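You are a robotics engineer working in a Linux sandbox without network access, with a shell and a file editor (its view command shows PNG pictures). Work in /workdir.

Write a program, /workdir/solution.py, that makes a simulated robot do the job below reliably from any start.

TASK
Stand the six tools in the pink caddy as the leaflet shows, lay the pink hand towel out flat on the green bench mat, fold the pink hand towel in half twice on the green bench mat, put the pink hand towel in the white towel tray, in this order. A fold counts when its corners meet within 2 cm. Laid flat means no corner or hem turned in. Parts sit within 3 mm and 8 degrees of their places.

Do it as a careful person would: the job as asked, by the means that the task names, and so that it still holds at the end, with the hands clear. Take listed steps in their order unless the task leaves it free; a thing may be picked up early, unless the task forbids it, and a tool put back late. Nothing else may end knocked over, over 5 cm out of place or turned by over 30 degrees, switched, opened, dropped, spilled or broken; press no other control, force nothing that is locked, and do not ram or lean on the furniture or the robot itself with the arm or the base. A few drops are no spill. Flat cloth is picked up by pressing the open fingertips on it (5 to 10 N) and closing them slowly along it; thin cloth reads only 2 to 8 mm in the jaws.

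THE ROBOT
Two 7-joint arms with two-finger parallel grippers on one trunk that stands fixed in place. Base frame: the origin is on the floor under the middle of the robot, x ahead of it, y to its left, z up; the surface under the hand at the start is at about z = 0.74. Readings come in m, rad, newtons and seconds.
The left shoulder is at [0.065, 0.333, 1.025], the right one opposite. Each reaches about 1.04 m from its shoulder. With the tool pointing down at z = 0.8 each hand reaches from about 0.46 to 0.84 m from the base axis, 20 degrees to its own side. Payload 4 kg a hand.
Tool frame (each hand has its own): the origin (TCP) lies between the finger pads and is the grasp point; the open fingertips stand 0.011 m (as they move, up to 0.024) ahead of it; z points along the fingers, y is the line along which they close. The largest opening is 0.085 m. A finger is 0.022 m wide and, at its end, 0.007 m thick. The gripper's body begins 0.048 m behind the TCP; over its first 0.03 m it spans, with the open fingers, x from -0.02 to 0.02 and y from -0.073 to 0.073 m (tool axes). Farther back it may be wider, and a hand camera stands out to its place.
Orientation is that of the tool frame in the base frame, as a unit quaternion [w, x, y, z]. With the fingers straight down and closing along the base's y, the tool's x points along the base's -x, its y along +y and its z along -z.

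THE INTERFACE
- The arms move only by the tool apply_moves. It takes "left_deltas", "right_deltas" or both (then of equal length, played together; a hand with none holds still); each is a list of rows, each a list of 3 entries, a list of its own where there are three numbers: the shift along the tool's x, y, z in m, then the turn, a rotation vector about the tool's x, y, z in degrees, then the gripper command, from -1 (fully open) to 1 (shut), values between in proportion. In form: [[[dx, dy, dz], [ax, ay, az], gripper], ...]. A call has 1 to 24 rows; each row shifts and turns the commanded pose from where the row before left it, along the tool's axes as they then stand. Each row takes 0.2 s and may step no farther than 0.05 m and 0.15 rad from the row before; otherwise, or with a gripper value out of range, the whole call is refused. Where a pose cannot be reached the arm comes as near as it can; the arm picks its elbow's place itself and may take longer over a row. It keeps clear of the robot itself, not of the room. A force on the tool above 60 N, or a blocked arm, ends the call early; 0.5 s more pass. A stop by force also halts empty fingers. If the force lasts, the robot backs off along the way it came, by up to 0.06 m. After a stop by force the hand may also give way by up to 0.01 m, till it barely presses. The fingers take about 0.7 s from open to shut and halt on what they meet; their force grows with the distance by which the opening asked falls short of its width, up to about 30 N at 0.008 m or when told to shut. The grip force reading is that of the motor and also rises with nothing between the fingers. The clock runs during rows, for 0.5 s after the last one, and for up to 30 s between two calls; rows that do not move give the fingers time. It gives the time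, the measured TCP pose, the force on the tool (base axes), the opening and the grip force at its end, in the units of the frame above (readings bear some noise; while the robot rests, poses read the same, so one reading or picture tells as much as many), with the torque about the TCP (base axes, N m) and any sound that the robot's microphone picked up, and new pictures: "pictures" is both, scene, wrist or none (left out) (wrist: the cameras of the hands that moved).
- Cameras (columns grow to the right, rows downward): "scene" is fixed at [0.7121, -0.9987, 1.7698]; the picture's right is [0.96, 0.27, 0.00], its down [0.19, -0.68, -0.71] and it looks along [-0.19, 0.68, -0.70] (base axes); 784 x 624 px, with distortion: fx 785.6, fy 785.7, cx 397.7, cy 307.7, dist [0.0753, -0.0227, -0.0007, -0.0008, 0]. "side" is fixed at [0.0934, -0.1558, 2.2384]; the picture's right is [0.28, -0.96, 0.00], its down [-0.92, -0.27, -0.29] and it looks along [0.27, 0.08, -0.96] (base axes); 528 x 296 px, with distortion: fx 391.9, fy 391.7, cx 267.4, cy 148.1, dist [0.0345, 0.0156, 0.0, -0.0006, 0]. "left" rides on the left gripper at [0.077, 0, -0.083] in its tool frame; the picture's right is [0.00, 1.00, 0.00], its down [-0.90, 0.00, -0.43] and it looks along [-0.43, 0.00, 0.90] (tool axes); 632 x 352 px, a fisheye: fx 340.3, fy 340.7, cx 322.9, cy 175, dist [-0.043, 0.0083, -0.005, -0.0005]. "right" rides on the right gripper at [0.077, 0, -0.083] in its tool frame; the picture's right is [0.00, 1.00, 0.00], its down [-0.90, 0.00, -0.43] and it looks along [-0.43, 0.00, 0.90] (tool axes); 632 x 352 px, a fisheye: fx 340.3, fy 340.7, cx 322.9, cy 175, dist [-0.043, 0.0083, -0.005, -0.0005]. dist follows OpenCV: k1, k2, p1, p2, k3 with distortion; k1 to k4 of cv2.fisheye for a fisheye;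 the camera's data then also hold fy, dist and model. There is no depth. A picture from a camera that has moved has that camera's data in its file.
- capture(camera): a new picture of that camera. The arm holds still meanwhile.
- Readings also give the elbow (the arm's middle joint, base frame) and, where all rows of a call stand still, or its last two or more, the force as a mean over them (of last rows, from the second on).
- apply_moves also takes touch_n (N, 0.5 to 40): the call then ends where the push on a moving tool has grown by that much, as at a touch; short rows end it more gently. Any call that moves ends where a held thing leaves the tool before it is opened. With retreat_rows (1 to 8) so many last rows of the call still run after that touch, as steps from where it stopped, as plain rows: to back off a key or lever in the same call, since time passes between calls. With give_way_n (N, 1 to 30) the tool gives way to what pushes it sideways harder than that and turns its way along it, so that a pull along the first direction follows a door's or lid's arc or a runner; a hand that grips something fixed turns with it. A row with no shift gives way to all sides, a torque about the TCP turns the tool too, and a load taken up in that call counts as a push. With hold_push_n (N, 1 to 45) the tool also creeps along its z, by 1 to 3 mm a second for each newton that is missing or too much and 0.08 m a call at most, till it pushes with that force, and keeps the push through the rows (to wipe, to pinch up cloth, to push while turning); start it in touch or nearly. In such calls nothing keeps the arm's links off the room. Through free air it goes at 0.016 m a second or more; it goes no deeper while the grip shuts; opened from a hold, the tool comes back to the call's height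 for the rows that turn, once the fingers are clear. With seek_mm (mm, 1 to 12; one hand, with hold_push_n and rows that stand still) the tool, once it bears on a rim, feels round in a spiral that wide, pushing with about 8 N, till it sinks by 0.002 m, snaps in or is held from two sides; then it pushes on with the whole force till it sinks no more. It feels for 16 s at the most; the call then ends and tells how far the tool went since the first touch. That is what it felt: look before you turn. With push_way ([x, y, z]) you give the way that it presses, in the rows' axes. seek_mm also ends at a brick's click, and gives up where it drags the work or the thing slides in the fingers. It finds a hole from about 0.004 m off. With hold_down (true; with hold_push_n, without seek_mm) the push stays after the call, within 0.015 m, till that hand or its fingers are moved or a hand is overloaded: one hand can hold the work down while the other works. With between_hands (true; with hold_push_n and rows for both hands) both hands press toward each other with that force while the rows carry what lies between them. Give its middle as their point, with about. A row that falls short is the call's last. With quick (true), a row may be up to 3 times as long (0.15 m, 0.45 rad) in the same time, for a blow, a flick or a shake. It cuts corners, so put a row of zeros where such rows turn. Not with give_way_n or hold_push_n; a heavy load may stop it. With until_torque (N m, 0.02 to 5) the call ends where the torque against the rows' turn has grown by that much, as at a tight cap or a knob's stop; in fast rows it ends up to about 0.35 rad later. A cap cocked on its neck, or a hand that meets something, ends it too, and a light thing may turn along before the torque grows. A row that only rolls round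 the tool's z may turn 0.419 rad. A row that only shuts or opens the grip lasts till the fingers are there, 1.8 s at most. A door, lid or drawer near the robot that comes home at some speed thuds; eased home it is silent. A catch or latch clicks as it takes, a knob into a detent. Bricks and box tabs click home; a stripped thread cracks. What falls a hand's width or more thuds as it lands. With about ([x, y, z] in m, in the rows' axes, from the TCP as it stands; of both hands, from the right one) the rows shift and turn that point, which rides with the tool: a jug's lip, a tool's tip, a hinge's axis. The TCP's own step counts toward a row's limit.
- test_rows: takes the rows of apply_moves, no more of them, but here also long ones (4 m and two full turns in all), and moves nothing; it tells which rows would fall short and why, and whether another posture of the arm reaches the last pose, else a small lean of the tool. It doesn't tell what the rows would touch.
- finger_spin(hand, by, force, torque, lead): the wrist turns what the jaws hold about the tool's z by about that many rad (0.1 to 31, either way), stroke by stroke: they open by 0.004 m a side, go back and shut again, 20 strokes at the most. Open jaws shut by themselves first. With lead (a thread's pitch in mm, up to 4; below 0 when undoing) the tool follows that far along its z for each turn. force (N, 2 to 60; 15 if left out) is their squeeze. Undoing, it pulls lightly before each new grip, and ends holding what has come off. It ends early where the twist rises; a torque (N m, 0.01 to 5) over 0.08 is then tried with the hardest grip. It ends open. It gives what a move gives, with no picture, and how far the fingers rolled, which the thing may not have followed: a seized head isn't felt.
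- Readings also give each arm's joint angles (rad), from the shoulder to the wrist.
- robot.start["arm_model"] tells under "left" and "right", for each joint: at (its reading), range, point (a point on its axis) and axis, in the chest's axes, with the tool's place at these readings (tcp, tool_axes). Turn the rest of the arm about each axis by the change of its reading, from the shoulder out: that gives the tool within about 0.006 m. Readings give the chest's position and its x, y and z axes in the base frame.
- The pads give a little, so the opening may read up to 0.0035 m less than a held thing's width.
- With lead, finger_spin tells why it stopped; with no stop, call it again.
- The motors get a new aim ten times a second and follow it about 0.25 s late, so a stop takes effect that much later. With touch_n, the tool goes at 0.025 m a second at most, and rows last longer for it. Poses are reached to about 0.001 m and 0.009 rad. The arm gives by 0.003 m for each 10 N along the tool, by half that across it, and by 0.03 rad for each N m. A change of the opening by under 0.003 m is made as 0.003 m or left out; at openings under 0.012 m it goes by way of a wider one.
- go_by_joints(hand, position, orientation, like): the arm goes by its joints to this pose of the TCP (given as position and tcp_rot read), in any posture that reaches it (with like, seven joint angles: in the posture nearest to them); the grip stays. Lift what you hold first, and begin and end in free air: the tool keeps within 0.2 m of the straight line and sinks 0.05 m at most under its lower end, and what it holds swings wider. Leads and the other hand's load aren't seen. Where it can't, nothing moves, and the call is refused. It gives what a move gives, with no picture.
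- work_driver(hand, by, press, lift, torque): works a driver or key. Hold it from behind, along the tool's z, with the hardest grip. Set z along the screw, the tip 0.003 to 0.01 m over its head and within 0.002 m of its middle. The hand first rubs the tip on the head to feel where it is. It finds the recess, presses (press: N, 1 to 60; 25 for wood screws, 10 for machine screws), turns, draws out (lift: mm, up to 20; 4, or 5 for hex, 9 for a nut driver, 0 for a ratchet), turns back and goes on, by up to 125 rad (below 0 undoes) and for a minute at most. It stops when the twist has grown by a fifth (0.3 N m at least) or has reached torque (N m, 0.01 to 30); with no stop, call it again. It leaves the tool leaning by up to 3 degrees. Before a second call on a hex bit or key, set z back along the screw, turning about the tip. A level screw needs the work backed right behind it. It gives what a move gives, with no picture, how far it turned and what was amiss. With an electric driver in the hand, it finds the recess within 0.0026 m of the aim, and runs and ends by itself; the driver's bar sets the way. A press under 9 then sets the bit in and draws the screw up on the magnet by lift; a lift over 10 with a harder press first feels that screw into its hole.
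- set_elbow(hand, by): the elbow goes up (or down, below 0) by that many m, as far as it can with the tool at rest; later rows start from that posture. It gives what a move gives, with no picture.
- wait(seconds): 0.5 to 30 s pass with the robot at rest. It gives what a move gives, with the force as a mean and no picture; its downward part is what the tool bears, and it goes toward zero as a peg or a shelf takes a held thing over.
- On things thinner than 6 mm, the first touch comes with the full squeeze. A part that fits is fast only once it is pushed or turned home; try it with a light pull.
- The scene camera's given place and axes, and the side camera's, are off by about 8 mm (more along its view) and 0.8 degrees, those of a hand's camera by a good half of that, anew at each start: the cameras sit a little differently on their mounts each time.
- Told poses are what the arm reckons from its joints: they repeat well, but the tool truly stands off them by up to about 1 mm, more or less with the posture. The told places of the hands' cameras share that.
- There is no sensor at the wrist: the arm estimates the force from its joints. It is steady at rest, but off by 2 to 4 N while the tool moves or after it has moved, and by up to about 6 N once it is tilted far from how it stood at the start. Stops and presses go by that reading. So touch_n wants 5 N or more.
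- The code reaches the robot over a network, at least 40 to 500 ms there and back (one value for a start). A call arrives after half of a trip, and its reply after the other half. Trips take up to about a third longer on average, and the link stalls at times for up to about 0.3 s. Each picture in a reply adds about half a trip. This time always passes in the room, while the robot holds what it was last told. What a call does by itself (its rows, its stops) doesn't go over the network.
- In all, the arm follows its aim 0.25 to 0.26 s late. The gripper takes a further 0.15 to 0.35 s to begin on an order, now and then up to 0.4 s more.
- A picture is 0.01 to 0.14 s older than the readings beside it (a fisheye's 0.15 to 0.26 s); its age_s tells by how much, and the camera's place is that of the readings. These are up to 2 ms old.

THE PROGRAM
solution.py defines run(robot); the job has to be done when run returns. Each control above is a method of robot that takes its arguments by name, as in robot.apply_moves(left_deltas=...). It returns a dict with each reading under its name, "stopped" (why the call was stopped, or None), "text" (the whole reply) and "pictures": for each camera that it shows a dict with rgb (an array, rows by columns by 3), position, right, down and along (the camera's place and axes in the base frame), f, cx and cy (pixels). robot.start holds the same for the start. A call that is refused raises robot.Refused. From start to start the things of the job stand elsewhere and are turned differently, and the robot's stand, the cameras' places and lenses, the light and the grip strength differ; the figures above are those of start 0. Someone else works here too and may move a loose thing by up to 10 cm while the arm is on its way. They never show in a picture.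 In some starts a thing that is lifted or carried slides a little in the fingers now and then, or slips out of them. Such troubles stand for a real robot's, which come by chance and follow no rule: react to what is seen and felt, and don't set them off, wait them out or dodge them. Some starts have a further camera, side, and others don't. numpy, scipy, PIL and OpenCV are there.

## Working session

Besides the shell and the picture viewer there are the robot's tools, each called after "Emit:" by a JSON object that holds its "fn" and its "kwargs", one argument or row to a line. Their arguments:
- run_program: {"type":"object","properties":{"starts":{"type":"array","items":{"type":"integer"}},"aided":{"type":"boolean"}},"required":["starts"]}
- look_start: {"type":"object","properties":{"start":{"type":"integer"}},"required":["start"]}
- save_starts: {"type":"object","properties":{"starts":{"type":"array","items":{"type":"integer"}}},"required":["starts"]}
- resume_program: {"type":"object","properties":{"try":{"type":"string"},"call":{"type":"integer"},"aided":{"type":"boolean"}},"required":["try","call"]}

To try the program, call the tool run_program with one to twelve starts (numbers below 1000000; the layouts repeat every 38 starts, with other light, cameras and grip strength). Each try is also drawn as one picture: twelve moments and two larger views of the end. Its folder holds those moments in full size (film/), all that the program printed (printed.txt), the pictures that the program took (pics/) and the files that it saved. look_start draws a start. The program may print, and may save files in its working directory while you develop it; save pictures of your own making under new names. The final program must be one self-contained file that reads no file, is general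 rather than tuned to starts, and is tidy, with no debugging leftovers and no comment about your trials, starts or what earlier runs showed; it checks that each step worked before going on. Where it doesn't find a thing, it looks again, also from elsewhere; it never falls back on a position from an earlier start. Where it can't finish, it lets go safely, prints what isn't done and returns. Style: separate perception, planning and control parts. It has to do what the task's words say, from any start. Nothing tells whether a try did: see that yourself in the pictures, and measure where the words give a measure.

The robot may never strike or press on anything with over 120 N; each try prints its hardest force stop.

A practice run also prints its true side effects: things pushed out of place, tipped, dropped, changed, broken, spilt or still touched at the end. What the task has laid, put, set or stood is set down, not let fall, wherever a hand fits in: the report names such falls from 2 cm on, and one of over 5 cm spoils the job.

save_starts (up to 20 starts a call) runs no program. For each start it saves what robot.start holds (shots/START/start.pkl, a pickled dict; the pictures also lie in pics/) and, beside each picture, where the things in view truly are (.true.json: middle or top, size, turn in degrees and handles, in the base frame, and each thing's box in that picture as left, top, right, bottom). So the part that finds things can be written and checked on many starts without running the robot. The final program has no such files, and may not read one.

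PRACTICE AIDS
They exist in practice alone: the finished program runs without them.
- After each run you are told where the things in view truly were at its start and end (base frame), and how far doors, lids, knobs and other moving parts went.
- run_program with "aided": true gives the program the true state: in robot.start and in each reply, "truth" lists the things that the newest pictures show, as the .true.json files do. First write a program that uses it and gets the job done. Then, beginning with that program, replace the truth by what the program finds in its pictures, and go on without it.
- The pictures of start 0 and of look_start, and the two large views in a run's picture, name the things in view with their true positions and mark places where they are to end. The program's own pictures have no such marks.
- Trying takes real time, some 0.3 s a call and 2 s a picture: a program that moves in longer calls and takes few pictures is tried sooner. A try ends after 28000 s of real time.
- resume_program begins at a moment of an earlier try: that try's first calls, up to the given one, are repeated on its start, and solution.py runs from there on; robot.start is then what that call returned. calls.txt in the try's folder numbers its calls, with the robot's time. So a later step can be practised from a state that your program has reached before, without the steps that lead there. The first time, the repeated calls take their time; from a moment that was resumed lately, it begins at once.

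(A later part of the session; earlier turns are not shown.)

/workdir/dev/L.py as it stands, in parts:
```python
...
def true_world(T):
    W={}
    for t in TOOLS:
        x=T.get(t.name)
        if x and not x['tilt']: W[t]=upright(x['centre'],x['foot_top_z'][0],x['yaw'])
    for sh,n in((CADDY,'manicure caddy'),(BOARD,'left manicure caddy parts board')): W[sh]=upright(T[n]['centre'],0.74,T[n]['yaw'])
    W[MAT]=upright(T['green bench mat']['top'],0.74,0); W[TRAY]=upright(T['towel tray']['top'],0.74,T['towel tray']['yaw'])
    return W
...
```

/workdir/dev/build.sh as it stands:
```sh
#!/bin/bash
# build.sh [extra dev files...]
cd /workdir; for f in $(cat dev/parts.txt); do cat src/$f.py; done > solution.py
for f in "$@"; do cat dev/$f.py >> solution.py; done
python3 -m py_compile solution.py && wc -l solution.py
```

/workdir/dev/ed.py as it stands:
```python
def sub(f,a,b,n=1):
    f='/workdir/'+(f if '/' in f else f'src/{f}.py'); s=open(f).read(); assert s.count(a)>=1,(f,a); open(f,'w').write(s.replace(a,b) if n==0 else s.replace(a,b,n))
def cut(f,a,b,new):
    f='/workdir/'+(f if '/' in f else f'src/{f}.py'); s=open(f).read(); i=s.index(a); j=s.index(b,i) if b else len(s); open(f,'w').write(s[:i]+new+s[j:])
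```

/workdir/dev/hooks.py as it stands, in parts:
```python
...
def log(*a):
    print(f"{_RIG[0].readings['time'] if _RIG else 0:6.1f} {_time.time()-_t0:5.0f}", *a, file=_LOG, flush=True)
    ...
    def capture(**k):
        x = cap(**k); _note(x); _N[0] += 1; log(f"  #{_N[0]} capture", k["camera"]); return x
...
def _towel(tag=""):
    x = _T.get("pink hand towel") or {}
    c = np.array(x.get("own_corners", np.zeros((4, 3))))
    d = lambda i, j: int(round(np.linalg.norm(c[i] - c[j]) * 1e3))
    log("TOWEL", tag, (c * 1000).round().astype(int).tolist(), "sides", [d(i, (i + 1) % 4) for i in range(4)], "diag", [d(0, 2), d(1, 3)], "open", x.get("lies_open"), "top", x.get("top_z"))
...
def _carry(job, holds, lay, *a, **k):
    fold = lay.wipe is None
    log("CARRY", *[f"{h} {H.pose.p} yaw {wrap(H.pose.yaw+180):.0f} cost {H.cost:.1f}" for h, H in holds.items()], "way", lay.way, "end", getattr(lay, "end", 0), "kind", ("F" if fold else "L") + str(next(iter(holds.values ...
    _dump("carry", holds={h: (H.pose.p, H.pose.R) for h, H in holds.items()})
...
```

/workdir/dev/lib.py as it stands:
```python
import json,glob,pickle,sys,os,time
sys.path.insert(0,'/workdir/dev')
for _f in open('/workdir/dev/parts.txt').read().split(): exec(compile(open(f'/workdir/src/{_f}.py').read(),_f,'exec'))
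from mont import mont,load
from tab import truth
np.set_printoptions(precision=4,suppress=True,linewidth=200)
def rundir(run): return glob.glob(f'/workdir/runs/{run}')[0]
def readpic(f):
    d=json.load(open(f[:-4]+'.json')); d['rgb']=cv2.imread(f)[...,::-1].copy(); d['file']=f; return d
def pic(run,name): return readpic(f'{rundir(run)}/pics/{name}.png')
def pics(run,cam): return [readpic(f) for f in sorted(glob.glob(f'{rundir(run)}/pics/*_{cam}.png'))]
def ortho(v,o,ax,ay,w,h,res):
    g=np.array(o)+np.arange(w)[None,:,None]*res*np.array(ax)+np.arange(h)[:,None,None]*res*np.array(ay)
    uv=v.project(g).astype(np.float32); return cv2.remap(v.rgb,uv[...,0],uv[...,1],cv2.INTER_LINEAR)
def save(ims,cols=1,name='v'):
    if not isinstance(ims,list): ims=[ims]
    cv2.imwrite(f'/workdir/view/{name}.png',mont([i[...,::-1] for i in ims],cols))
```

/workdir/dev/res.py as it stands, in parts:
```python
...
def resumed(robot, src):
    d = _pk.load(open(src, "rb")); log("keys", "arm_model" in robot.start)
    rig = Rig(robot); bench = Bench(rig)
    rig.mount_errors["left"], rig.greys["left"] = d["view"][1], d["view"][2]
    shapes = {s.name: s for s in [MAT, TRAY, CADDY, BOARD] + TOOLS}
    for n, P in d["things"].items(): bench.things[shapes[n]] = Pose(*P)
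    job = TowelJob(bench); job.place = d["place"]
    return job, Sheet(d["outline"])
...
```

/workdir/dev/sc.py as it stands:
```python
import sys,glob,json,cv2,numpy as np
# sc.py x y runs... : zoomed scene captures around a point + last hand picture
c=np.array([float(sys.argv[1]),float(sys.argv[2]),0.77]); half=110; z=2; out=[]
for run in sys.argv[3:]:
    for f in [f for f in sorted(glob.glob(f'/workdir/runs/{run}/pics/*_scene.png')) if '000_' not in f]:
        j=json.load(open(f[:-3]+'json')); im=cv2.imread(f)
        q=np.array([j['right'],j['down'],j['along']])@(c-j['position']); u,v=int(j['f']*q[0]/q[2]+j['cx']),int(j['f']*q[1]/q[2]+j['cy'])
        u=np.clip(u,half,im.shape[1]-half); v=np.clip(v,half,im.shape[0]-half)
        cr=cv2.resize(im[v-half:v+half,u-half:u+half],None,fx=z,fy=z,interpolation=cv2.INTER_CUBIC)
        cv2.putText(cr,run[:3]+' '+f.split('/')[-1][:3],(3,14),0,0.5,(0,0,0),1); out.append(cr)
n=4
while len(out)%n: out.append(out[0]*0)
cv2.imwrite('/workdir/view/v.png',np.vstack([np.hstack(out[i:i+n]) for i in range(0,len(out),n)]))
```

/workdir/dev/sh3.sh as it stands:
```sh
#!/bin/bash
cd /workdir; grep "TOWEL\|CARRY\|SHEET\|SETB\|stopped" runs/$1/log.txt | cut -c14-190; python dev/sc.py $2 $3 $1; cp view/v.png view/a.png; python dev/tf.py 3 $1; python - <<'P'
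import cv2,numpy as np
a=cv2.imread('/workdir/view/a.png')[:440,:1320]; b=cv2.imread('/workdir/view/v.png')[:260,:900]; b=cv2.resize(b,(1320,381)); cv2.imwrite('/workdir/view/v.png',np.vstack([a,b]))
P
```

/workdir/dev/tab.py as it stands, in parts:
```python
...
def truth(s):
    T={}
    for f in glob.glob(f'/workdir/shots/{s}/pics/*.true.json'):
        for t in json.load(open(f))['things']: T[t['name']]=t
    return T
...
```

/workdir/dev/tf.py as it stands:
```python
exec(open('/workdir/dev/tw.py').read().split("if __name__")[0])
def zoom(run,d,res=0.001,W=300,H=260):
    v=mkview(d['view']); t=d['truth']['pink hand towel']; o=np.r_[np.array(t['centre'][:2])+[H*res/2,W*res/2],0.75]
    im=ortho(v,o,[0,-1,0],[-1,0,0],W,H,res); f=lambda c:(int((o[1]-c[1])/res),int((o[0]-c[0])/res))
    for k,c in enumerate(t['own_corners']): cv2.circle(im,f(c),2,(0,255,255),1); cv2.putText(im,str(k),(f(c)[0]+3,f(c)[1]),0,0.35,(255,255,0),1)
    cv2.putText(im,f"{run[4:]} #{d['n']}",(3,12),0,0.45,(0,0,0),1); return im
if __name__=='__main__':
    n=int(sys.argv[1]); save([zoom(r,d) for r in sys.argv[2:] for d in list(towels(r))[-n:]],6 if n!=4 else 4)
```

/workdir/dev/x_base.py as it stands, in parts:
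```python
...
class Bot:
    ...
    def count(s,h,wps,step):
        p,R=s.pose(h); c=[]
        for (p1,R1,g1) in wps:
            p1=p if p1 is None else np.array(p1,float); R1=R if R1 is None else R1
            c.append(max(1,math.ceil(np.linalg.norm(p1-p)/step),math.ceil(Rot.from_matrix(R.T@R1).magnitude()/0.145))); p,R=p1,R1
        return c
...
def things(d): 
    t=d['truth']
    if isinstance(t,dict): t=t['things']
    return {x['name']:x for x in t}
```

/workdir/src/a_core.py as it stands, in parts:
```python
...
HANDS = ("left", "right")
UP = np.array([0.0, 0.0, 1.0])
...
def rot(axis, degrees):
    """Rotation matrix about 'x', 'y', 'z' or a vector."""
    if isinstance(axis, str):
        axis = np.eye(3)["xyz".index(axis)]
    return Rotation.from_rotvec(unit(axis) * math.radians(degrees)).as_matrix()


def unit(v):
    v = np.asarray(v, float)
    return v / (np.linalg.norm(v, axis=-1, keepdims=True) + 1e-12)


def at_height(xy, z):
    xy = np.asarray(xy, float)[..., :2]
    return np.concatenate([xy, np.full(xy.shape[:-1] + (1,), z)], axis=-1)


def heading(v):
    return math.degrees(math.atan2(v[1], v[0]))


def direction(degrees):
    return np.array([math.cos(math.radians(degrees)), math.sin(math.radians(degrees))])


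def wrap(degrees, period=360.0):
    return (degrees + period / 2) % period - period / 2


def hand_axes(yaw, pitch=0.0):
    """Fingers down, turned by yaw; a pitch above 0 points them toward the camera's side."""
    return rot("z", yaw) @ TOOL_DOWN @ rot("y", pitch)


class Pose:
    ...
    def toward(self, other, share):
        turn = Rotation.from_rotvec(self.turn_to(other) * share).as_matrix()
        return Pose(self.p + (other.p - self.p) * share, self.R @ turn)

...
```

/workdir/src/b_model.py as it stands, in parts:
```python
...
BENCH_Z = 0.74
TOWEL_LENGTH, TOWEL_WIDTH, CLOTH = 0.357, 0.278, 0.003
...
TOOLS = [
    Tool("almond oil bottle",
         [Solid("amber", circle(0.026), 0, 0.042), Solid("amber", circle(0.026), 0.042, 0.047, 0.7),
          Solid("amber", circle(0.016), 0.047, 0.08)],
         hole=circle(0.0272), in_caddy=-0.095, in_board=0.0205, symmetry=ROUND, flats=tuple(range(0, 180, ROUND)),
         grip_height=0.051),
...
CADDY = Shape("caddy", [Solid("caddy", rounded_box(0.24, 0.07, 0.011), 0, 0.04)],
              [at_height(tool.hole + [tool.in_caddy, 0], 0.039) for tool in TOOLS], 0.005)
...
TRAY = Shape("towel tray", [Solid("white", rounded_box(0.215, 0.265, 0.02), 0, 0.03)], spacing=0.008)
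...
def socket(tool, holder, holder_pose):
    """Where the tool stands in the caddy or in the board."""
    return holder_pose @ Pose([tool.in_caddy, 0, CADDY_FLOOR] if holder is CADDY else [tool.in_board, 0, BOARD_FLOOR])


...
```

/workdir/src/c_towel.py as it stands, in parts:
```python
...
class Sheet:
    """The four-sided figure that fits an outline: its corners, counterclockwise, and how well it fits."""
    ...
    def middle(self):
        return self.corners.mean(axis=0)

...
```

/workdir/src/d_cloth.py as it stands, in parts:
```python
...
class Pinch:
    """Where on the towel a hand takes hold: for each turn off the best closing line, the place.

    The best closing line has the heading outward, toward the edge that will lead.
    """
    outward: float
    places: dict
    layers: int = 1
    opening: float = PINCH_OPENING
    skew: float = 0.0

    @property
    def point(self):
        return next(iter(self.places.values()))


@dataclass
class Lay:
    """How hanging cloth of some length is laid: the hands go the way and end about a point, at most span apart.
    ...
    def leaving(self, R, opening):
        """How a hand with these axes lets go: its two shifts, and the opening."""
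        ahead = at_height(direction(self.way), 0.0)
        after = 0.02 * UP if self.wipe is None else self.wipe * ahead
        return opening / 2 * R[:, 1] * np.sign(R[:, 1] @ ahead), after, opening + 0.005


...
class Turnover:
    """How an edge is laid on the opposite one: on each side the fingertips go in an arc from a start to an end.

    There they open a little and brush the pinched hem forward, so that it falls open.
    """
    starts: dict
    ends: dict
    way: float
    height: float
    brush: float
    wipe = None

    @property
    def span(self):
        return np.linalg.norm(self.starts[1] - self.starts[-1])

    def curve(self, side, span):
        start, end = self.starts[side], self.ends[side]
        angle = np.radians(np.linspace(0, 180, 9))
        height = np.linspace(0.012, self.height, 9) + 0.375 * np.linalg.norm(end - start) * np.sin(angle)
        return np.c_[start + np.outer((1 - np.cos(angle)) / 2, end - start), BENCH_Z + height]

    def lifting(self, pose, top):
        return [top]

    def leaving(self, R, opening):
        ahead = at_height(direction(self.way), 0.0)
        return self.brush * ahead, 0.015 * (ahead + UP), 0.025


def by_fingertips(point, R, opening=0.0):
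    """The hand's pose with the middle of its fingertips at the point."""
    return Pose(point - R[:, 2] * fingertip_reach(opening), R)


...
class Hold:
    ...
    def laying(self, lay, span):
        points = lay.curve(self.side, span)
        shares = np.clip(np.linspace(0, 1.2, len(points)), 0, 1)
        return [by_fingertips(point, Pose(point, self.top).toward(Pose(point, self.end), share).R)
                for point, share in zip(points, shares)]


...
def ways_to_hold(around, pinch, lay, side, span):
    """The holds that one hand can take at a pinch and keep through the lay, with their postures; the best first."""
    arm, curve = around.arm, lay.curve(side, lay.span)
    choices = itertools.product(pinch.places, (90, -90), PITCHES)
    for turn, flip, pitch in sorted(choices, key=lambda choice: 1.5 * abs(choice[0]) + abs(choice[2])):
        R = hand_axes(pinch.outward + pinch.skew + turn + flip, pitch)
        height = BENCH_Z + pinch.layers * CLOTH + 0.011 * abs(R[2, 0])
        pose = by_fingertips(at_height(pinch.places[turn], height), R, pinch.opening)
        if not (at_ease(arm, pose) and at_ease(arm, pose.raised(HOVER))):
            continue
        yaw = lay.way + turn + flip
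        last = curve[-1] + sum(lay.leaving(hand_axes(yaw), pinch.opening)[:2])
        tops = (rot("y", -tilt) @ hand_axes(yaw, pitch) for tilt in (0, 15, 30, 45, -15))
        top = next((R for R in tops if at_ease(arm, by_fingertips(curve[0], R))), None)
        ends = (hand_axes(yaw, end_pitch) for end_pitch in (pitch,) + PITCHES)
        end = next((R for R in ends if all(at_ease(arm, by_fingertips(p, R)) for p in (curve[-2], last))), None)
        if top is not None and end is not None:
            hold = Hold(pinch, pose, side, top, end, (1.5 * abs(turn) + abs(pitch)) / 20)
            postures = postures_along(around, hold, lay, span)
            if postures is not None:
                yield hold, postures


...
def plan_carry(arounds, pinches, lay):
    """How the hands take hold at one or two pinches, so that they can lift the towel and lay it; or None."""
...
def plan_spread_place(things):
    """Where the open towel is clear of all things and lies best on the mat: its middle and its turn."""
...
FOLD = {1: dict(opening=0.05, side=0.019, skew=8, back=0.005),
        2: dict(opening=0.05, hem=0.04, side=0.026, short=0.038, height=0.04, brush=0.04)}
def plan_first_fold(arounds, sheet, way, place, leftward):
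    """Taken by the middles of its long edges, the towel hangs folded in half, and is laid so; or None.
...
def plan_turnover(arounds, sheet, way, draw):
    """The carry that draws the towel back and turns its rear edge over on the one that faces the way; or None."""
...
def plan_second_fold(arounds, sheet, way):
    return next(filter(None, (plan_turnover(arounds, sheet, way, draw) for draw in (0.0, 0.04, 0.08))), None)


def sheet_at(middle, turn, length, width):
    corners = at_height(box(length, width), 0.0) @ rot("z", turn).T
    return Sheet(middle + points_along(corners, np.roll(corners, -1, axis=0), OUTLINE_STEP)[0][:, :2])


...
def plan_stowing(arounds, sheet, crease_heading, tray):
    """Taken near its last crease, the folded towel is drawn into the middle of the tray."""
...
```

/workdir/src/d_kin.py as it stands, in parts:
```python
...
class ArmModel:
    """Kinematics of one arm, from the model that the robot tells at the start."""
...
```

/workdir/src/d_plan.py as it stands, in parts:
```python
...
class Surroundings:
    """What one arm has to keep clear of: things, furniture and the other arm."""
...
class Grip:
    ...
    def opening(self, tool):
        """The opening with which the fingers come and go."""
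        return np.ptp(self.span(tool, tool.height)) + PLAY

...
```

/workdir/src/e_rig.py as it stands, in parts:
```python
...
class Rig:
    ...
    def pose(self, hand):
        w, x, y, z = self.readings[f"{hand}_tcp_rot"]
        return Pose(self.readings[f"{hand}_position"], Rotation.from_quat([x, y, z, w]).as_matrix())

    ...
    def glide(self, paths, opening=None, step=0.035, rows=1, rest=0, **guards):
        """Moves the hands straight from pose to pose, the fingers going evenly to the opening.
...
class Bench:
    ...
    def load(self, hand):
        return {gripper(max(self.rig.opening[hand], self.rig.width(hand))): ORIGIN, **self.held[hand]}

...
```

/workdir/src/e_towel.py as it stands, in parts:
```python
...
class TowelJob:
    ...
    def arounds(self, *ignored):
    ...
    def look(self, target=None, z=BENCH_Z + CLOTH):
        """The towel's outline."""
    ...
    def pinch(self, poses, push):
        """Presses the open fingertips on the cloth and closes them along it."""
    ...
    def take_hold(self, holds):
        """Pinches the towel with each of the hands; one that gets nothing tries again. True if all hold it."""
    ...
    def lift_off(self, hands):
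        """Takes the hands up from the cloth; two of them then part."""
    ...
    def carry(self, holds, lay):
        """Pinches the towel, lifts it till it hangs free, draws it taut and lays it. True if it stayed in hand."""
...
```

View /workdir/view/v.png

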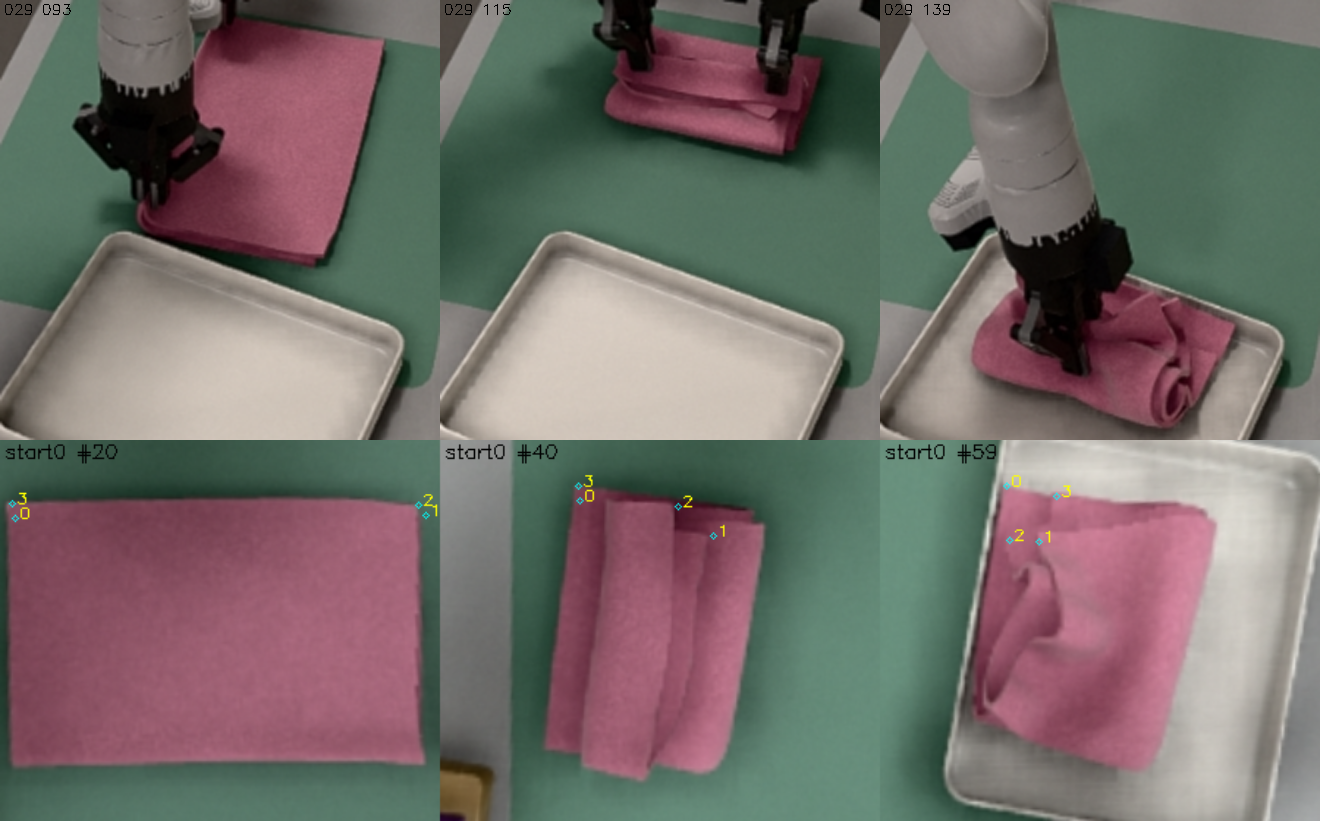

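```bash
cd /workdir && python - <<'E'
import glob,re,ast,numpy as np
for f in sorted(glob.glob('runs/014_*/log.txt'))+sorted(glob.glob('runs/01[56]_*/log.txt')):
    L=[l for l in open(f) if 'TOWEL' in l or 'SHEET' in l or 'CARRY' in l]
    for i,l in enumerate(L):
        if 'CARRY' in l and abs(abs(float(l.split(' way ')[1].split()[0]))-90)<5 and 'drag 0.01' not in l:
            print(f.split('/')[1], 'hands',l.count('yaw'), l.split(' way ')[1].strip()[:60])
            for x in L[i+1:i+5]: print('   ',x[13:].split(' diag')[0].split(' dent')[0][:120])
E
ls runs/015_start0/pics runs/016_start0/pics | grep png | tr '\n' ' '
```

```text
014_start0 hands 2 -90 end [ 0.465  -0.0694] drag 0.05
    TOWEL hang [[546, 119, 756], [546, 90, 755], [557, 83, 762], [550, 138, 770]] sides [29, 15, 56, 24]
    TOWEL laid [[549, 50, 747], [545, 43, 743], [560, 10, 743], [557, 44, 759]] sides [9, 36, 38, 16]
    TOWEL look [[549, 24, 747], [546, 16, 743], [560, -16, 743], [558, 18, 759]] sides [9, 35, 38, 16]
    SHEET [[373, -115], [555, -124], [560, 27], [374, 30]] sides [183. 152. 186. 145.]
014_start21 hands 2 -90 end [ 0.565  -0.0144] drag 0.05
    TOWEL hang [[641, 167, 754], [641, 145, 754], [654, 132, 761], [642, 193, 770]] sides [22, 20, 63, 31]
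    TOWEL laid [[644, 101, 747], [641, 95, 743], [657, 68, 743], [654, 95, 765]] sides [8, 31, 35, 21]
    TOWEL look [[643, 83, 747], [641, 77, 743], [657, 50, 743], [653, 78, 765]] sides [7, 31, 36, 21]
    SHEET [[477, -56], [656, -63], [658, 87], [471, 90]] sides [179. 150. 187. 146.]
014_start3 hands 2 -90 end [ 0.58   -0.1448] drag 0.05
    TOWEL hang [[659, 38, 754], [657, 8, 754], [668, 4, 761], [670, 48, 768]] sides [30, 14, 45, 20]
    TOWEL laid [[665, -28, 748], [661, -32, 743], [672, -71, 743], [676, -35, 757]] sides [8, 41, 39, 16]
    TOWEL look [[666, -52, 748], [662, -56, 743], [673, -95, 743], [676, -58, 757]] sides [8, 41, 40, 15]
    SHEET [[490, -189], [668, -202], [678, -49], [494, -42]] sides [178. 154. 184. 147.]
014_start40 hands 1 -90 end [ 0.615 -0.065] drag 0.05
    TOWEL hang [[679, 124, 749], [688, 100, 751], [713, 89, 776], [680, 141, 756]] sides [26, 37, 65, 18]
    TOWEL laid [[678, 64, 745], [685, 52, 743], [718, 5, 746], [678, 71, 755]] sides [14, 58, 78, 12]
    TOWEL look [[680, 38, 745], [687, 27, 743], [718, -20, 747], [682, 45, 755]] sides [13, 56, 75, 12]
    SHEET [[515, 25], [527, -113], [722, -113], [681, 42]] sides [138. 195. 160. 167.]
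014_start48 hands 1 -90 end [ 0.515  -0.0645] drag 0.05
    TOWEL hang [[574, 119, 747], [585, 94, 750], [605, 72, 768], [595, 131, 756]] sides [27, 35, 61, 26]
    TOWEL laid [[576, 65, 744], [585, 52, 743], [614, 9, 745], [597, 63, 751]] sides [16, 52, 57, 22]
    TOWEL look [[578, 36, 744], [586, 23, 743], [614, -20, 746], [599, 34, 751]] sides [15, 51, 56, 22]
    SHEET [[422, 27], [426, -113], [616, -120], [600, 34]] sides [140. 190. 154. 178.]
014_start56 hands 1 -87 end [ 0.6223 -0.0842] drag 0.05
    TOWEL hang [[677, 97, 746], [689, 77, 750], [709, 60, 772], [677, 125, 753]] sides [24, 34, 75, 29]
    TOWEL laid [[681, 46, 747], [690, 37, 744], [721, -7, 743], [685, 54, 753]] sides [13, 54, 72, 11]
    TOWEL look [[686, 15, 747], [695, 6, 744], [724, -38, 743], [691, 23, 754]] sides [13, 53, 70, 12]
    SHEET [[524, 0], [537, -140], [729, -136], [693, 18]] sides [141. 192. 159. 170.]
014_start8 hands 2 -90 end [ 0.515  -0.0697] drag 0.05
    TOWEL hang [[542, 144, 743], [545, 38, 743], [600, 80, 757], [593, 139, 762]] sides [106, 71, 60, 55]
    TOWEL laid [[537, 97, 743], [542, 1, 742], [598, 22, 743], [599, 49, 752]] sides [96, 60, 28, 79]
    TOWEL look [[538, 73, 743], [542, -23, 742], [599, -2, 743], [599, 25, 751]] sides [96, 61, 28, 78]
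    SHEET [[400, 14], [438, -122], [606, -122], [597, 88]] sides [141. 168. 210. 210.]
014_start82 hands 2 -90 end [ 0.585  -0.1598] drag 0.05
    TOWEL hang [[657, 22, 750], [658, 2, 749], [677, -6, 776], [660, 44, 777]] sides [20, 34, 53, 35]
    TOWEL laid [[656, -40, 748], [653, -47, 743], [676, -92, 743], [671, -57, 752]] sides [9, 51, 36, 23]
    TOWEL look [[652, -69, 748], [649, -76, 743], [673, -120, 743], [668, -86, 755]] sides [9, 50, 36, 24]
    SHEET [[497, -80], [495, -228], [679, -227], [671, -67]] sides [149. 184. 160. 175.]
014_start88 hands 2 -90 end [0.515  0.1405] drag 0.05
014_start90 hands 2 -90 end [ 0.515  -0.0397] drag 0.05
    TOWEL hang [[592, 125, 748], [599, 108, 751], [603, 103, 759], [599, 139, 765]] sides [19, 10, 37, 23]
    TOWEL laid [[595, 75, 746], [602, 70, 745], [606, 39, 744], [604, 64, 760]] sides [9, 31, 30, 20]
    TOWEL look [[593, 56, 746], [599, 50, 745], [604, 20, 744], [602, 42, 761]] sides [9, 30, 28, 22]
    SHEET [[418, 51], [434, -87], [605, -94], [601, 58]] sides [138. 171. 152. 183.]
015_start0 hands 2 -90 end [ 0.465  -0.0694] drag 0.05
    TOWEL hang [[545, 116, 754], [545, 90, 753], [556, 83, 761], [551, 131, 767]] sides [26, 15, 49, 21]
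    TOWEL laid [[549, 49, 748], [545, 43, 743], [560, 11, 743], [557, 44, 760]] sides [9, 35, 37, 15]
    TOWEL look [[549, 23, 748], [545, 18, 743], [561, -14, 743], [557, 20, 760]] sides [8, 36, 38, 15]
    SHEET [[375, -112], [556, -122], [561, 28], [375, 32]] sides [181. 151. 186. 144.]
016_start0 hands 2 -90 end [ 0.465  -0.0694] drag 0.11
    TOWEL hang [[543, 174, 754], [546, 146, 754], [557, 141, 763], [552, 188, 769]] sides [28, 15, 48, 22]
    TOWEL laid [[549, 48, 751], [545, 43, 743], [561, 17, 743], [558, 43, 762]] sides [10, 31, 32, 15]
    TOWEL look [[547, 26, 750], [544, 22, 743], [561, -4, 743], [556, 23, 762]] sides [9, 31, 33, 15]
    SHEET [[376, -113], [554, -117], [562, 30], [371, 32]] sides [179. 147. 191. 146.]
081_left.png 095_scene.png 097_scene.png 108_left.png 082_left.png 096_scene.png 098_scene.png 109_left.png 
```

```bash
cd /workdir && python - <<'E'
exec(open('dev/ed.py').read())
sub('d_cloth','''    layers: int = 1

    def curve(self, side, span):
        """The fingertips' way on one side (1 is left, going forward)."""
        share = np.linspace(1, 0, 8)
        back = np.r_[(self.length + self.drag) * share * (0.55 + 0.45 * share), 0.0]
''','''    layers: int = 1
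    tilt: float = 0.0
    bow: float = 0.45

    def curve(self, side, span):
        """The fingertips' way on one side (1 is left, going forward)."""
        share = np.linspace(1, 0, 8)
        back = np.r_[(self.length + self.drag) * share * (1 - self.bow + self.bow * share), 0.0]
''')
sub('d_cloth','''        after = 0.02''','''        if self.tilt:
            return -0.035 * R[:, 2], 0.02 * UP, 0.025
        after = 0.02''')
sub('d_cloth','''    wipe = None
''','''    wipe = None
    tilt = 0.0
''')
sub('d_cloth','''        last = curve[-1] + sum(lay.leaving(hand_axes(yaw), pinch.opening)[:2])
        tops = (rot("y", -tilt) @ hand_axes''','''        lean = rot(at_height(direction(lay.way + 90), 0.0), lay.tilt)
        last = curve[-1] + sum(lay.leaving(lean @ hand_axes(yaw), pinch.opening)[:2])
        tops = (rot("y", -tilt) @ lean @ hand_axes''')
sub('d_cloth','ends = (hand_axes(yaw','ends = (lean @ hand_axes(yaw')
E
cat > dev/x4.py <<'E'

_PICS = 2
def hang_fold2(arounds, sheet, way, opening=0.05, side=0.026, back=0.0, drag=0.11, tilt=0, bow=0.45, ahead=0.0):
    right_front, left_front, left_back, right_back = np.roll(sheet.corners, -sheet.toward(way), axis=0)
    left, right = (left_front + left_back) / 2, (right_front + right_back) / 2
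    way, inward = heading(left - right) - 90, side * unit(right - left)
    points = np.array([left + inward, right - inward]) - back * direction(way)
    length = TOWEL_WIDTH / 2 - opening / 2
    lay = Lay(sheet.middle + (0.07 + ahead) * direction(way), way, length + 0.01, np.linalg.norm(points[0] - points[1]), drag, layers=6 + (2 if tilt else 0), tilt=tilt, bow=bow)
    return plan_carry(arounds, [Pinch(way, {0: point}, 2, opening) for point in points], lay)
V = {30: (13, dict()), 31: (13, dict(tilt=35, drag=0.07))}
def run(robot):
    job, sheet = resumed(robot, "/workdir/runs/022_start0/d057_towel.pkl")
    FOLD[1]["skew"], k = V[_RUN]; FOLD[1]["back"] = 0.008
    job.carry(*plan_first_fold(job.arounds(), sheet, 180, np.array([0.5, sheet.middle[1]]), 1))
    sheet = Sheet(job.look(z=BENCH_Z + 2 * CLOTH))
    job.carry(*hang_fold2(job.arounds(), sheet, -90, **k))
    sheet = Sheet(job.look(z=BENCH_Z + 3 * CLOTH))
    tray = job.things[TRAY]
    job.carry(*plan_stowing(job.arounds(TRAY), sheet, -90, tray))
    job.look(tray.p[:2] + [0, 0.08], z=BENCH_Z + 4 * CLOTH)
E
dev/build.sh; cat > /tmp/t.py <<'E'
exec(open('/workdir/dev/L.py').read())
exec(open('/workdir/dev/x4.py').read())
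for s in (0,3,8,21):
    T=truth(s); W=true_world(T); D=load(s); A={h:ArmModel(D,h) for h in HANDS}
    for t in TOOLS: W[t]=socket(t,CADDY,W[CADDY])
    ar={h:Surroundings(A[h],W) for h in HANDS}; pl=plan_spread_place(W)
    for tilt in (0,25,35,45,55):
        p=hang_fold2(ar,sheet_at(np.array([0.5,pl[0][1]]),0,.178,.285),-90,tilt=tilt,drag=0.07)
        print(s,tilt,p and ' '.join(f"{h[0]}{wrap(H.pose.yaw+180):.0f}c{H.cost:.1f}" for h,H in p[0].items()))
E
python /tmp/t.py; dev/build.sh hooks film res x4
```

```text
2263 solution.py
0 0 l0c0.0 r0c1.2
0 25 r-180c0.0 l0c1.2
0 35 r-180c0.0 l0c1.2
0 45 r-180c0.0 l0c1.2
0 55 None
3 0 l-180c0.0 r0c1.2
3 25 r-180c0.0 l0c1.2
3 35 None
3 45 None
3 55 None
8 0 l0c0.0 r0c1.2
8 25 r-180c0.0 l0c1.2
8 35 r-180c0.0 l0c1.2
8 45 r-180c0.0 l0c1.2
8 55 None
21 0 l0c0.0 r0c1.2
21 25 l-180c0.0 r0c1.2
21 35 r-180c0.0 l0c1.2
21 45 r-180c0.0 l0c1.2
21 55 r-180c0.0 l0c1.2
2407 solution.py
```

Emit:
{"fn": "resume_program", "kwargs": {
  "try": "022_start0",
  "call": 57,
  "aided": true
}}

```text
start 0: the program ran to its end; ended at 316 s after 59 calls; force stops 0; side effects: none; picture: runs/030_start0/film.png
truly, at the start (base frame, m): manicure caddy middle [0.533, 0.343, 0.76], turned -109.0 degrees; almond oil bottle middle [0.381, 0.247, 0.784], turned -99.0 degrees; shine block middle [0.368, 0.167, 0.789], turned -99.0 degrees; glass nail file middle [0.375, 0.206, 0.806], turned -99.0 degrees; dusting brush middle [0.293, 0.296, 0.789], turned 137.0 degrees; corrector pen middle [0.39, 0.287, 0.8], turned -99.0 degrees; balm stick middle [0.395, 0.327, 0.781], turned -99.0 degrees; pink hand towel middle [0.462, -0.126, 0.759], its own corners [[0.44, -0.096, 0.743], [0.394, -0.217, 0.743], [0.635, -0.175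, 0.743], [0.504, 0.025, 0.745]], 44% lying open; green bench mat top [0.488, -0.07, 0.74], turned -90.0 degrees; towel tray top [0.527, -0.32, 0.744], turned -100.0 degrees; left manicure caddy parts board middle [0.385, 0.267, 0.752], turned -99.0 degrees; white towel tray middle [0.527, -0.32, 0.755], turned -100.0 degrees
truly, at the end (base frame, m): manicure caddy middle [0.533, 0.343, 0.76], turned -109.0 degrees; almond oil bottle middle [0.381, 0.247, 0.784], turned -99.0 degrees; shine block middle [0.368, 0.167, 0.789], turned -99.0 degrees; glass nail file middle [0.375, 0.206, 0.806], turned -99.0 degrees; dusting brush middle [0.293, 0.296, 0.789], turned 137.0 degrees; corrector pen middle [0.39, 0.287, 0.8], turned -99.0 degrees; balm stick middle [0.395, 0.327, 0.781], turned -99.0 degrees; pink hand towel middle [0.527, -0.308, 0.757], its own corners [[0.629, -0.256, 0.755], [0.629, -0.262, 0.75], [0.622, -0.287, 0.747], [0.612, -0.27, 0.767]], 26% lying open; green bench mat top [0.488, -0.07, 0.74], turned -90.0 degrees; towel tray top [0.527, -0.32, 0.744], turned -100.0 degrees; white towel tray middle [0.527, -0.32, 0.755], turned -100.0 degrees
```

Emit:
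{"fn": "resume_program", "kwargs": {
  "try": "022_start0",
  "call": 57,
  "aided": true
}}

```text
start 0: the program ran to its end; ended at 323 s after 60 calls; force stops 0; side effects: none; picture: runs/031_start0/film.png
truly, at the start (base frame, m): manicure caddy middle [0.533, 0.343, 0.76], turned -109.0 degrees; almond oil bottle middle [0.381, 0.247, 0.784], turned -99.0 degrees; shine block middle [0.368, 0.167, 0.789], turned -99.0 degrees; glass nail file middle [0.375, 0.206, 0.806], turned -99.0 degrees; dusting brush middle [0.293, 0.296, 0.789], turned 137.0 degrees; corrector pen middle [0.39, 0.287, 0.8], turned -99.0 degrees; balm stick middle [0.395, 0.327, 0.781], turned -99.0 degrees; pink hand towel middle [0.462, -0.126, 0.759], its own corners [[0.44, -0.096, 0.743], [0.394, -0.217, 0.743], [0.635, -0.175, 0.743], [0.504, 0.025, 0.745]], 44% lying open; green bench mat top [0.488, -0.07, 0.74], turned -90.0 degrees; towel tray top [0.527, -0.32, 0.744], turned -100.0 degrees; left manicure caddy parts board middle [0.385, 0.267, 0.752], turned -99.0 degrees; white towel tray middle [0.527, -0.32, 0.755], turned -100.0 degrees
truly, at the end (base frame, m): manicure caddy middle [0.533, 0.343, 0.76], turned -109.0 degrees; almond oil bottle middle [0.381, 0.247, 0.784], turned -99.0 degrees; shine block middle [0.368, 0.167, 0.789], turned -99.0 degrees; glass nail file middle [0.375, 0.206, 0.806], turned -99.0 degrees; dusting brush middle [0.293, 0.296, 0.789], turned 137.0 degrees; corrector pen middle [0.39, 0.287, 0.8], turned -99.0 degrees; balm stick middle [0.395, 0.327, 0.781], turned -99.0 degrees; pink hand towel middle [0.528, -0.308, 0.758], its own corners [[0.631, -0.265, 0.754], [0.63, -0.269, 0.748], [0.623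, -0.296, 0.747], [0.613, -0.278, 0.767]], 25% lying open; green bench mat top [0.488, -0.07, 0.74], turned -90.0 degrees; towel tray top [0.527, -0.32, 0.744], turned -100.0 degrees; white towel tray middle [0.527, -0.32, 0.755], turned -100.0 degrees
```

```bash
cd /workdir && dev/sh3.sh 030_start0 0.5 -0.15; cp view/v.png view/b.png; dev/sh3.sh 031_start0 0.5 -0.15; python -c "
import cv2,numpy as np
cv2.imwrite('/workdir/view/v.png',cv2.resize(np.hstack([cv2.imread('/workdir/view/b.png'),cv2.imread('/workdir/view/v.png')]),None,fx=.7,fy=.7,interpolation=cv2.INTER_AREA))"
```

```text
CARRY right [ 0.4778 -0.1442  0.7634] yaw -77 cost 0.0 left [0.4759 0.0941 0.7634] yaw -77 cost 0.0 way -179.533746251494 end [ 0.4358 -0.0256] kind F1
TOWEL hang [[654, 116, 756], [588, -153, 765], [625, -172, 783], [659, 102, 778]] sides [277, 45, 276, 27] diag [291, 265] open 0.13 top 0.934
TOWEL laid [[590, 114, 743], [561, -148, 742], [571, -174, 759], [573, 101, 754]] sides [264, 33, 275, 24] diag [289, 250] open 0.5 top 0.77
TOWEL look [[589, 114, 743], [562, -148, 743], [572, -174, 759], [573, 102, 754]] sides [263, 32, 276, 23] diag [289, 250] open 0.53 top 0.761
SHEET [[416, 114], [416, -171], [581, -174], [594, 116]] sides [285. 165. 290. 178.] dent 8.6 blunt [ 3.  8. 10.  5.] area 0.494
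CARRY right [ 0.5614 -0.0285  0.7664] yaw 180 cost 0.0 left [ 0.4337 -0.0282  0.7691] yaw -0 cost 1.2 way -90.12417444622174 end [ 0.5015 -0.0984] kind F2
TOWEL hang [[589, 158, 764], [581, 125, 764], [574, 99, 770], [574, 158, 784]] sides [34, 28, 61, 25] diag [61, 39] open 0.13 top 0.904
TOWEL laid [[588, 24, 750], [586, 12, 746], [582, -13, 743], [575, 9, 764]] sides [13, 25, 31, 24] diag [38, 21] open 0.24 top 0.782
TOWEL look [[586, 23, 750], [583, 12, 746], [579, -12, 743], [573, 8, 764]] sides [12, 25, 30, 24] diag [36, 21] open 0.27 top 0.771
SHEET [[406, 17], [414, -124], [589, -129], [587, 27]] sides [141. 175. 156. 181.] dent 9.7 blunt [ 6.  7. 13.  3.] area 0.263
CARRY right [ 0.503  -0.0815  0.7678] yaw -1 cost 0.0 way -100.50000000007951 end [ 0.5281 -0.3118] kind L4
TOWEL hang [[642, -104, 760], [645, -122, 758], [638, -137, 771], [634, -105, 788]] sides [18, 21, 36, 29] diag [35, 36] open 0.14 top 0.862
TOWEL laid [[630, -254, 754], [630, -261, 749], [621, -286, 747], [613, -266, 766]] sides [9, 27, 29, 24] diag [34, 25] open 0.19 top 0.806
  #53 apply 4 {'touch_n': 7} | r [0.5244, -0.3112, 0.7845] e=[0. 0. 0.] [0. 0. 0.] F=[0.2, 2.1, 1.9] w=0.0184 gf=27.8 stopped in row 4 (right hand): the force on the tool change
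TOWEL look [[629, -256, 755], [629, -262, 750], [622, -287, 747], [612, -270, 767]] sides [8, 26, 28, 25] diag [33, 25] open 0.26 top 0.777
SHEET [[428, -344], [595, -402], [632, -256], [458, -221]] sides [177. 150. 178. 127.] dent 7.6 blunt [ 5. 11.  2.  2.] area 0.247
CARRY right [ 0.4778 -0.1442  0.7634] yaw -77 cost 0.0 left [0.4759 0.0941 0.7634] yaw -77 cost 0.0 way -179.533746251494 end [ 0.4358 -0.0256] kind F1
TOWEL hang [[664, 115, 758], [586, -149, 764], [634, -173, 782], [670, 100, 780]] sides [275, 57, 275, 27] diag [291, 263] open 0.14 top 0.934
TOWEL laid [[588, 115, 743], [578, -164, 743], [575, -174, 753], [573, 101, 755]] sides [279, 14, 275, 24] diag [289, 265] open 0.5 top 0.771
TOWEL look [[588, 115, 743], [579, -164, 743], [575, -175, 753], [574, 102, 754]] sides [279, 15, 277, 22] diag [290, 266] open 0.53 top 0.761
SHEET [[415, 114], [417, -171], [580, -175], [594, 116]] sides [285. 163. 291. 179.] dent 7.0 blunt [ 2. 10.  7.  7.] area 0.493
CARRY right [ 0.5609 -0.0293  0.7664] yaw 180 cost 0.0 left [ 0.4338 -0.0288  0.7691] yaw -0 cost 1.2 way -90.2384923404979 end [ 0.5012 -0.0991] kind F2
TOWEL hang [[588, 132, 765], [585, 83, 760], [576, 71, 764], [579, 131, 794]] sides [49, 16, 67, 30] diag [62, 59] open 0.15 top 0.903
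TOWEL laid [[590, 25, 751], [590, 15, 745], [583, -4, 743], [583, 1, 764]] sides [12, 20, 22, 28] diag [31, 25] open 0.26 top 0.784
TOWEL look [[592, 20, 750], [593, 10, 745], [585, -9, 743], [585, -4, 765]] sides [11, 21, 23, 29] diag [31, 26] open 0.28 top 0.778
SHEET [[410, -115], [586, -136], [593, 23], [420, 29]] sides [177. 159. 174. 144.] dent 10.9 blunt [ 7. 13.  2.  9.] area 0.265
CARRY right [ 0.5034 -0.0808  0.7678] yaw -7 cost 0.0 way -100.50000000007948 end [ 0.5278 -0.3134] kind L4
TOWEL hang [[650, -109, 766], [649, -130, 757], [635, -168, 759], [635, -106, 793]] sides [23, 41, 71, 31] diag [61, 45] open 0.13 top 0.862
TOWEL laid [[633, -264, 753], [631, -268, 748], [623, -294, 747], [614, -276, 764]] sides [7, 27, 26, 25] diag [32, 25] open 0.19 top 0.809
  #54 apply 4 {'touch_n': 7} | r [0.5236, -0.3131, 0.7837] e=[0. 0. 0.] [0. 0. 0.] F=[0.9, 0.3, 3.3] w=0.0168 gf=22.2 stopped in row 4 (right hand): the force on the tool change
TOWEL look [[631, -265, 754], [630, -269, 748], [623, -296, 747], [613, -278, 767]] sides [7, 28, 29, 26] diag [33, 27] open 0.25 top 0.785
SHEET [[428, -336], [600, -391], [632, -264], [465, -215]] sides [180. 131. 174. 126.] dent 6.9 blunt [5. 9. 2. 8.] area 0.230
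```

View /workdir/view/v.png

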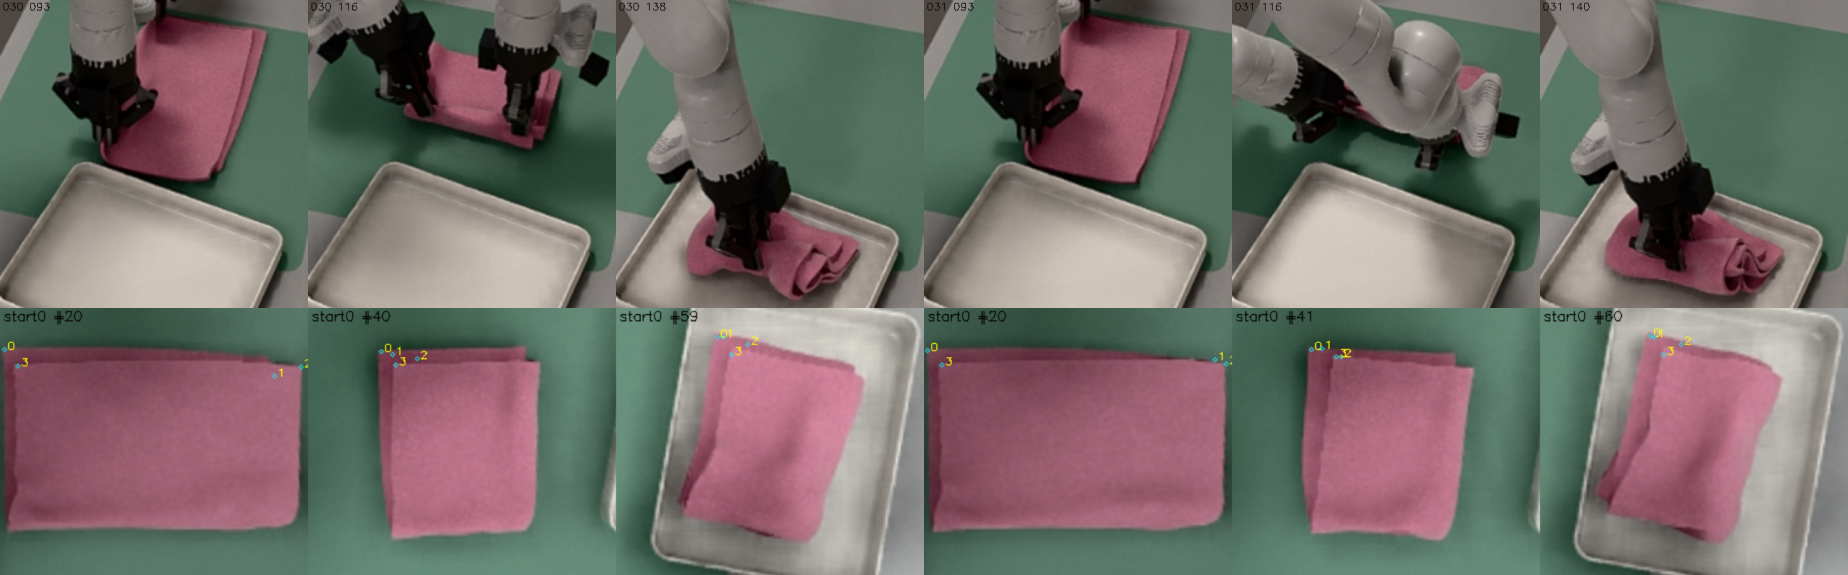

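```bash
cd /workdir && ls runs/029_start0/*towel.pkl && sed -n '76,78p' runs/029_start0/calls.txt && python - <<'E'
exec(open('dev/ed.py').read())
sub('d_cloth','rot("y", -tilt) @ lean @ hand_axes','rot("y", -tilt) @ hand_axes')
E
cat > dev/x5.py <<'E'

_PICS = 1
def fold(job, plan, steps):
    holds, lay = plan; rig = job.rig; U = at_height(direction(lay.way), 0)
    _carry(job, holds, lay); _FILM[0] = 1
    job.take_hold(holds)
    rig.glide({hand: hold.laying(lay, lay.span) for hand, hold in holds.items()}, step=0.018)
    rig.robot.capture(camera="scene")
    ends = {n: lay.curve(H.side, 0)[-1] for n, H in holds.items()}
    lean = rot(at_height(direction(lay.way + 90), 0.0), lay.tilt)
    for ahead, up, w, rows in steps:   # in the leaned frame
        rig.glide({n: [by_fingertips(ends[n] + lean @ (ahead * U + up * UP), H.end, w)] for n, H in holds.items()}, w, rows=rows, rest=2 if abs(w - rig.opening["left"]) > 0.003 else 0)
        _towel("step")
        if (ahead, up, w, rows) == steps[0]: rig.robot.capture(camera="scene")
    job.lift_off(holds); rig.robot.capture(camera="scene"); _towel("look")
V = {32: (45, dict(height=0.04, short=0.01), [(-0.03, 0, 0.07, 3), (-0.03, 0.04, 0.07, 6)]),
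     33: (0, dict(height=0.036, short=0.025), [(0.025, 0, 0.06, 3), (0.05, 0.003, 0.06, 4), (0.075, 0.01, 0.06, 4)]),
     34: (0, dict(height=0.055, short=0.03), [(0, 0, 0.03, 2), (0.03, -0.008, 0.03, 4), (0.06, -0.012, 0.03, 4)]),
     35: (0, dict(opening=0.045, hem=0.032), [(0, 0, 0.025, 2), (0.04, 0, 0.025, 5), (0.055, 0.015, 0.025, 3)])}
def run(robot):
    job, sheet = resumed(robot, "/workdir/runs/029_start0/d020_towel.pkl")
    Turnover.tilt, k, steps = V[_RUN]; FOLD[2].update(k)
    fold(job, plan_second_fold(job.arounds(), sheet, 90), steps)
E
dev/build.sh; cat > /tmp/t.py <<'E'
exec(open('/workdir/dev/L.py').read())
for s in (0,3,8,21,12,15):
    T=truth(s); W=true_world(T); D=load(s); A={h:ArmModel(D,h) for h in HANDS}
    for t in TOOLS: W[t]=socket(t,CADDY,W[CADDY])
    ar={h:Surroundings(A[h],W) for h in HANDS}; pl=plan_spread_place(W); o=[]
    for way in (90,-90):
      for Turnover.tilt in (25,35,45):
        p=plan_turnover(ar,sheet_at(np.array([0.505,pl[0][1]]),0,.178,.285),way,0)
        o.append(f"{way}/{Turnover.tilt}:"+(''.join(f"{h[0]}{H.cost:.1f}" for h,H in p[0].items()) if p else '-'))
    print(s,*o)
E
python /tmp/t.py; dev/build.sh hooks film res x5
```

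```text
runs/029_start0/d020_towel.pkl
runs/029_start0/d040_towel.pkl
runs/029_start0/d059_towel.pkl
76 214.3 s go_by_joints
77 214.4 s capture
78 216.9 s apply_moves
2263 solution.py
0 90/25:l1.2r0.0 90/35:r0.6l0.0 90/45:r0.6l0.0 -90/25:r0.0l1.2 -90/35:r0.0l1.2 -90/45:r0.0l1.2
3 90/25:r1.2l0.6 90/35:r1.2l0.6 90/45:- -90/25:r0.0l1.2 -90/35:- -90/45:-
8 90/25:l1.2r0.0 90/35:- 90/45:- -90/25:r0.0l1.2 -90/35:r0.0l1.2 -90/45:r0.0l1.2
21 90/25:r0.6l0.6 90/35:r0.6l0.6 90/45:r0.6l0.6 -90/25:l0.0r1.2 -90/35:r0.0l0.6 -90/45:r0.0l0.6
12 90/25:- 90/35:- 90/45:- -90/25:- -90/35:- -90/45:-
15 90/25:l1.2r0.0 90/35:r0.6l0.0 90/45:r0.6l0.0 -90/25:r0.0l1.2 -90/35:r0.0l1.2 -90/45:r0.0l1.2
2409 solution.py
```

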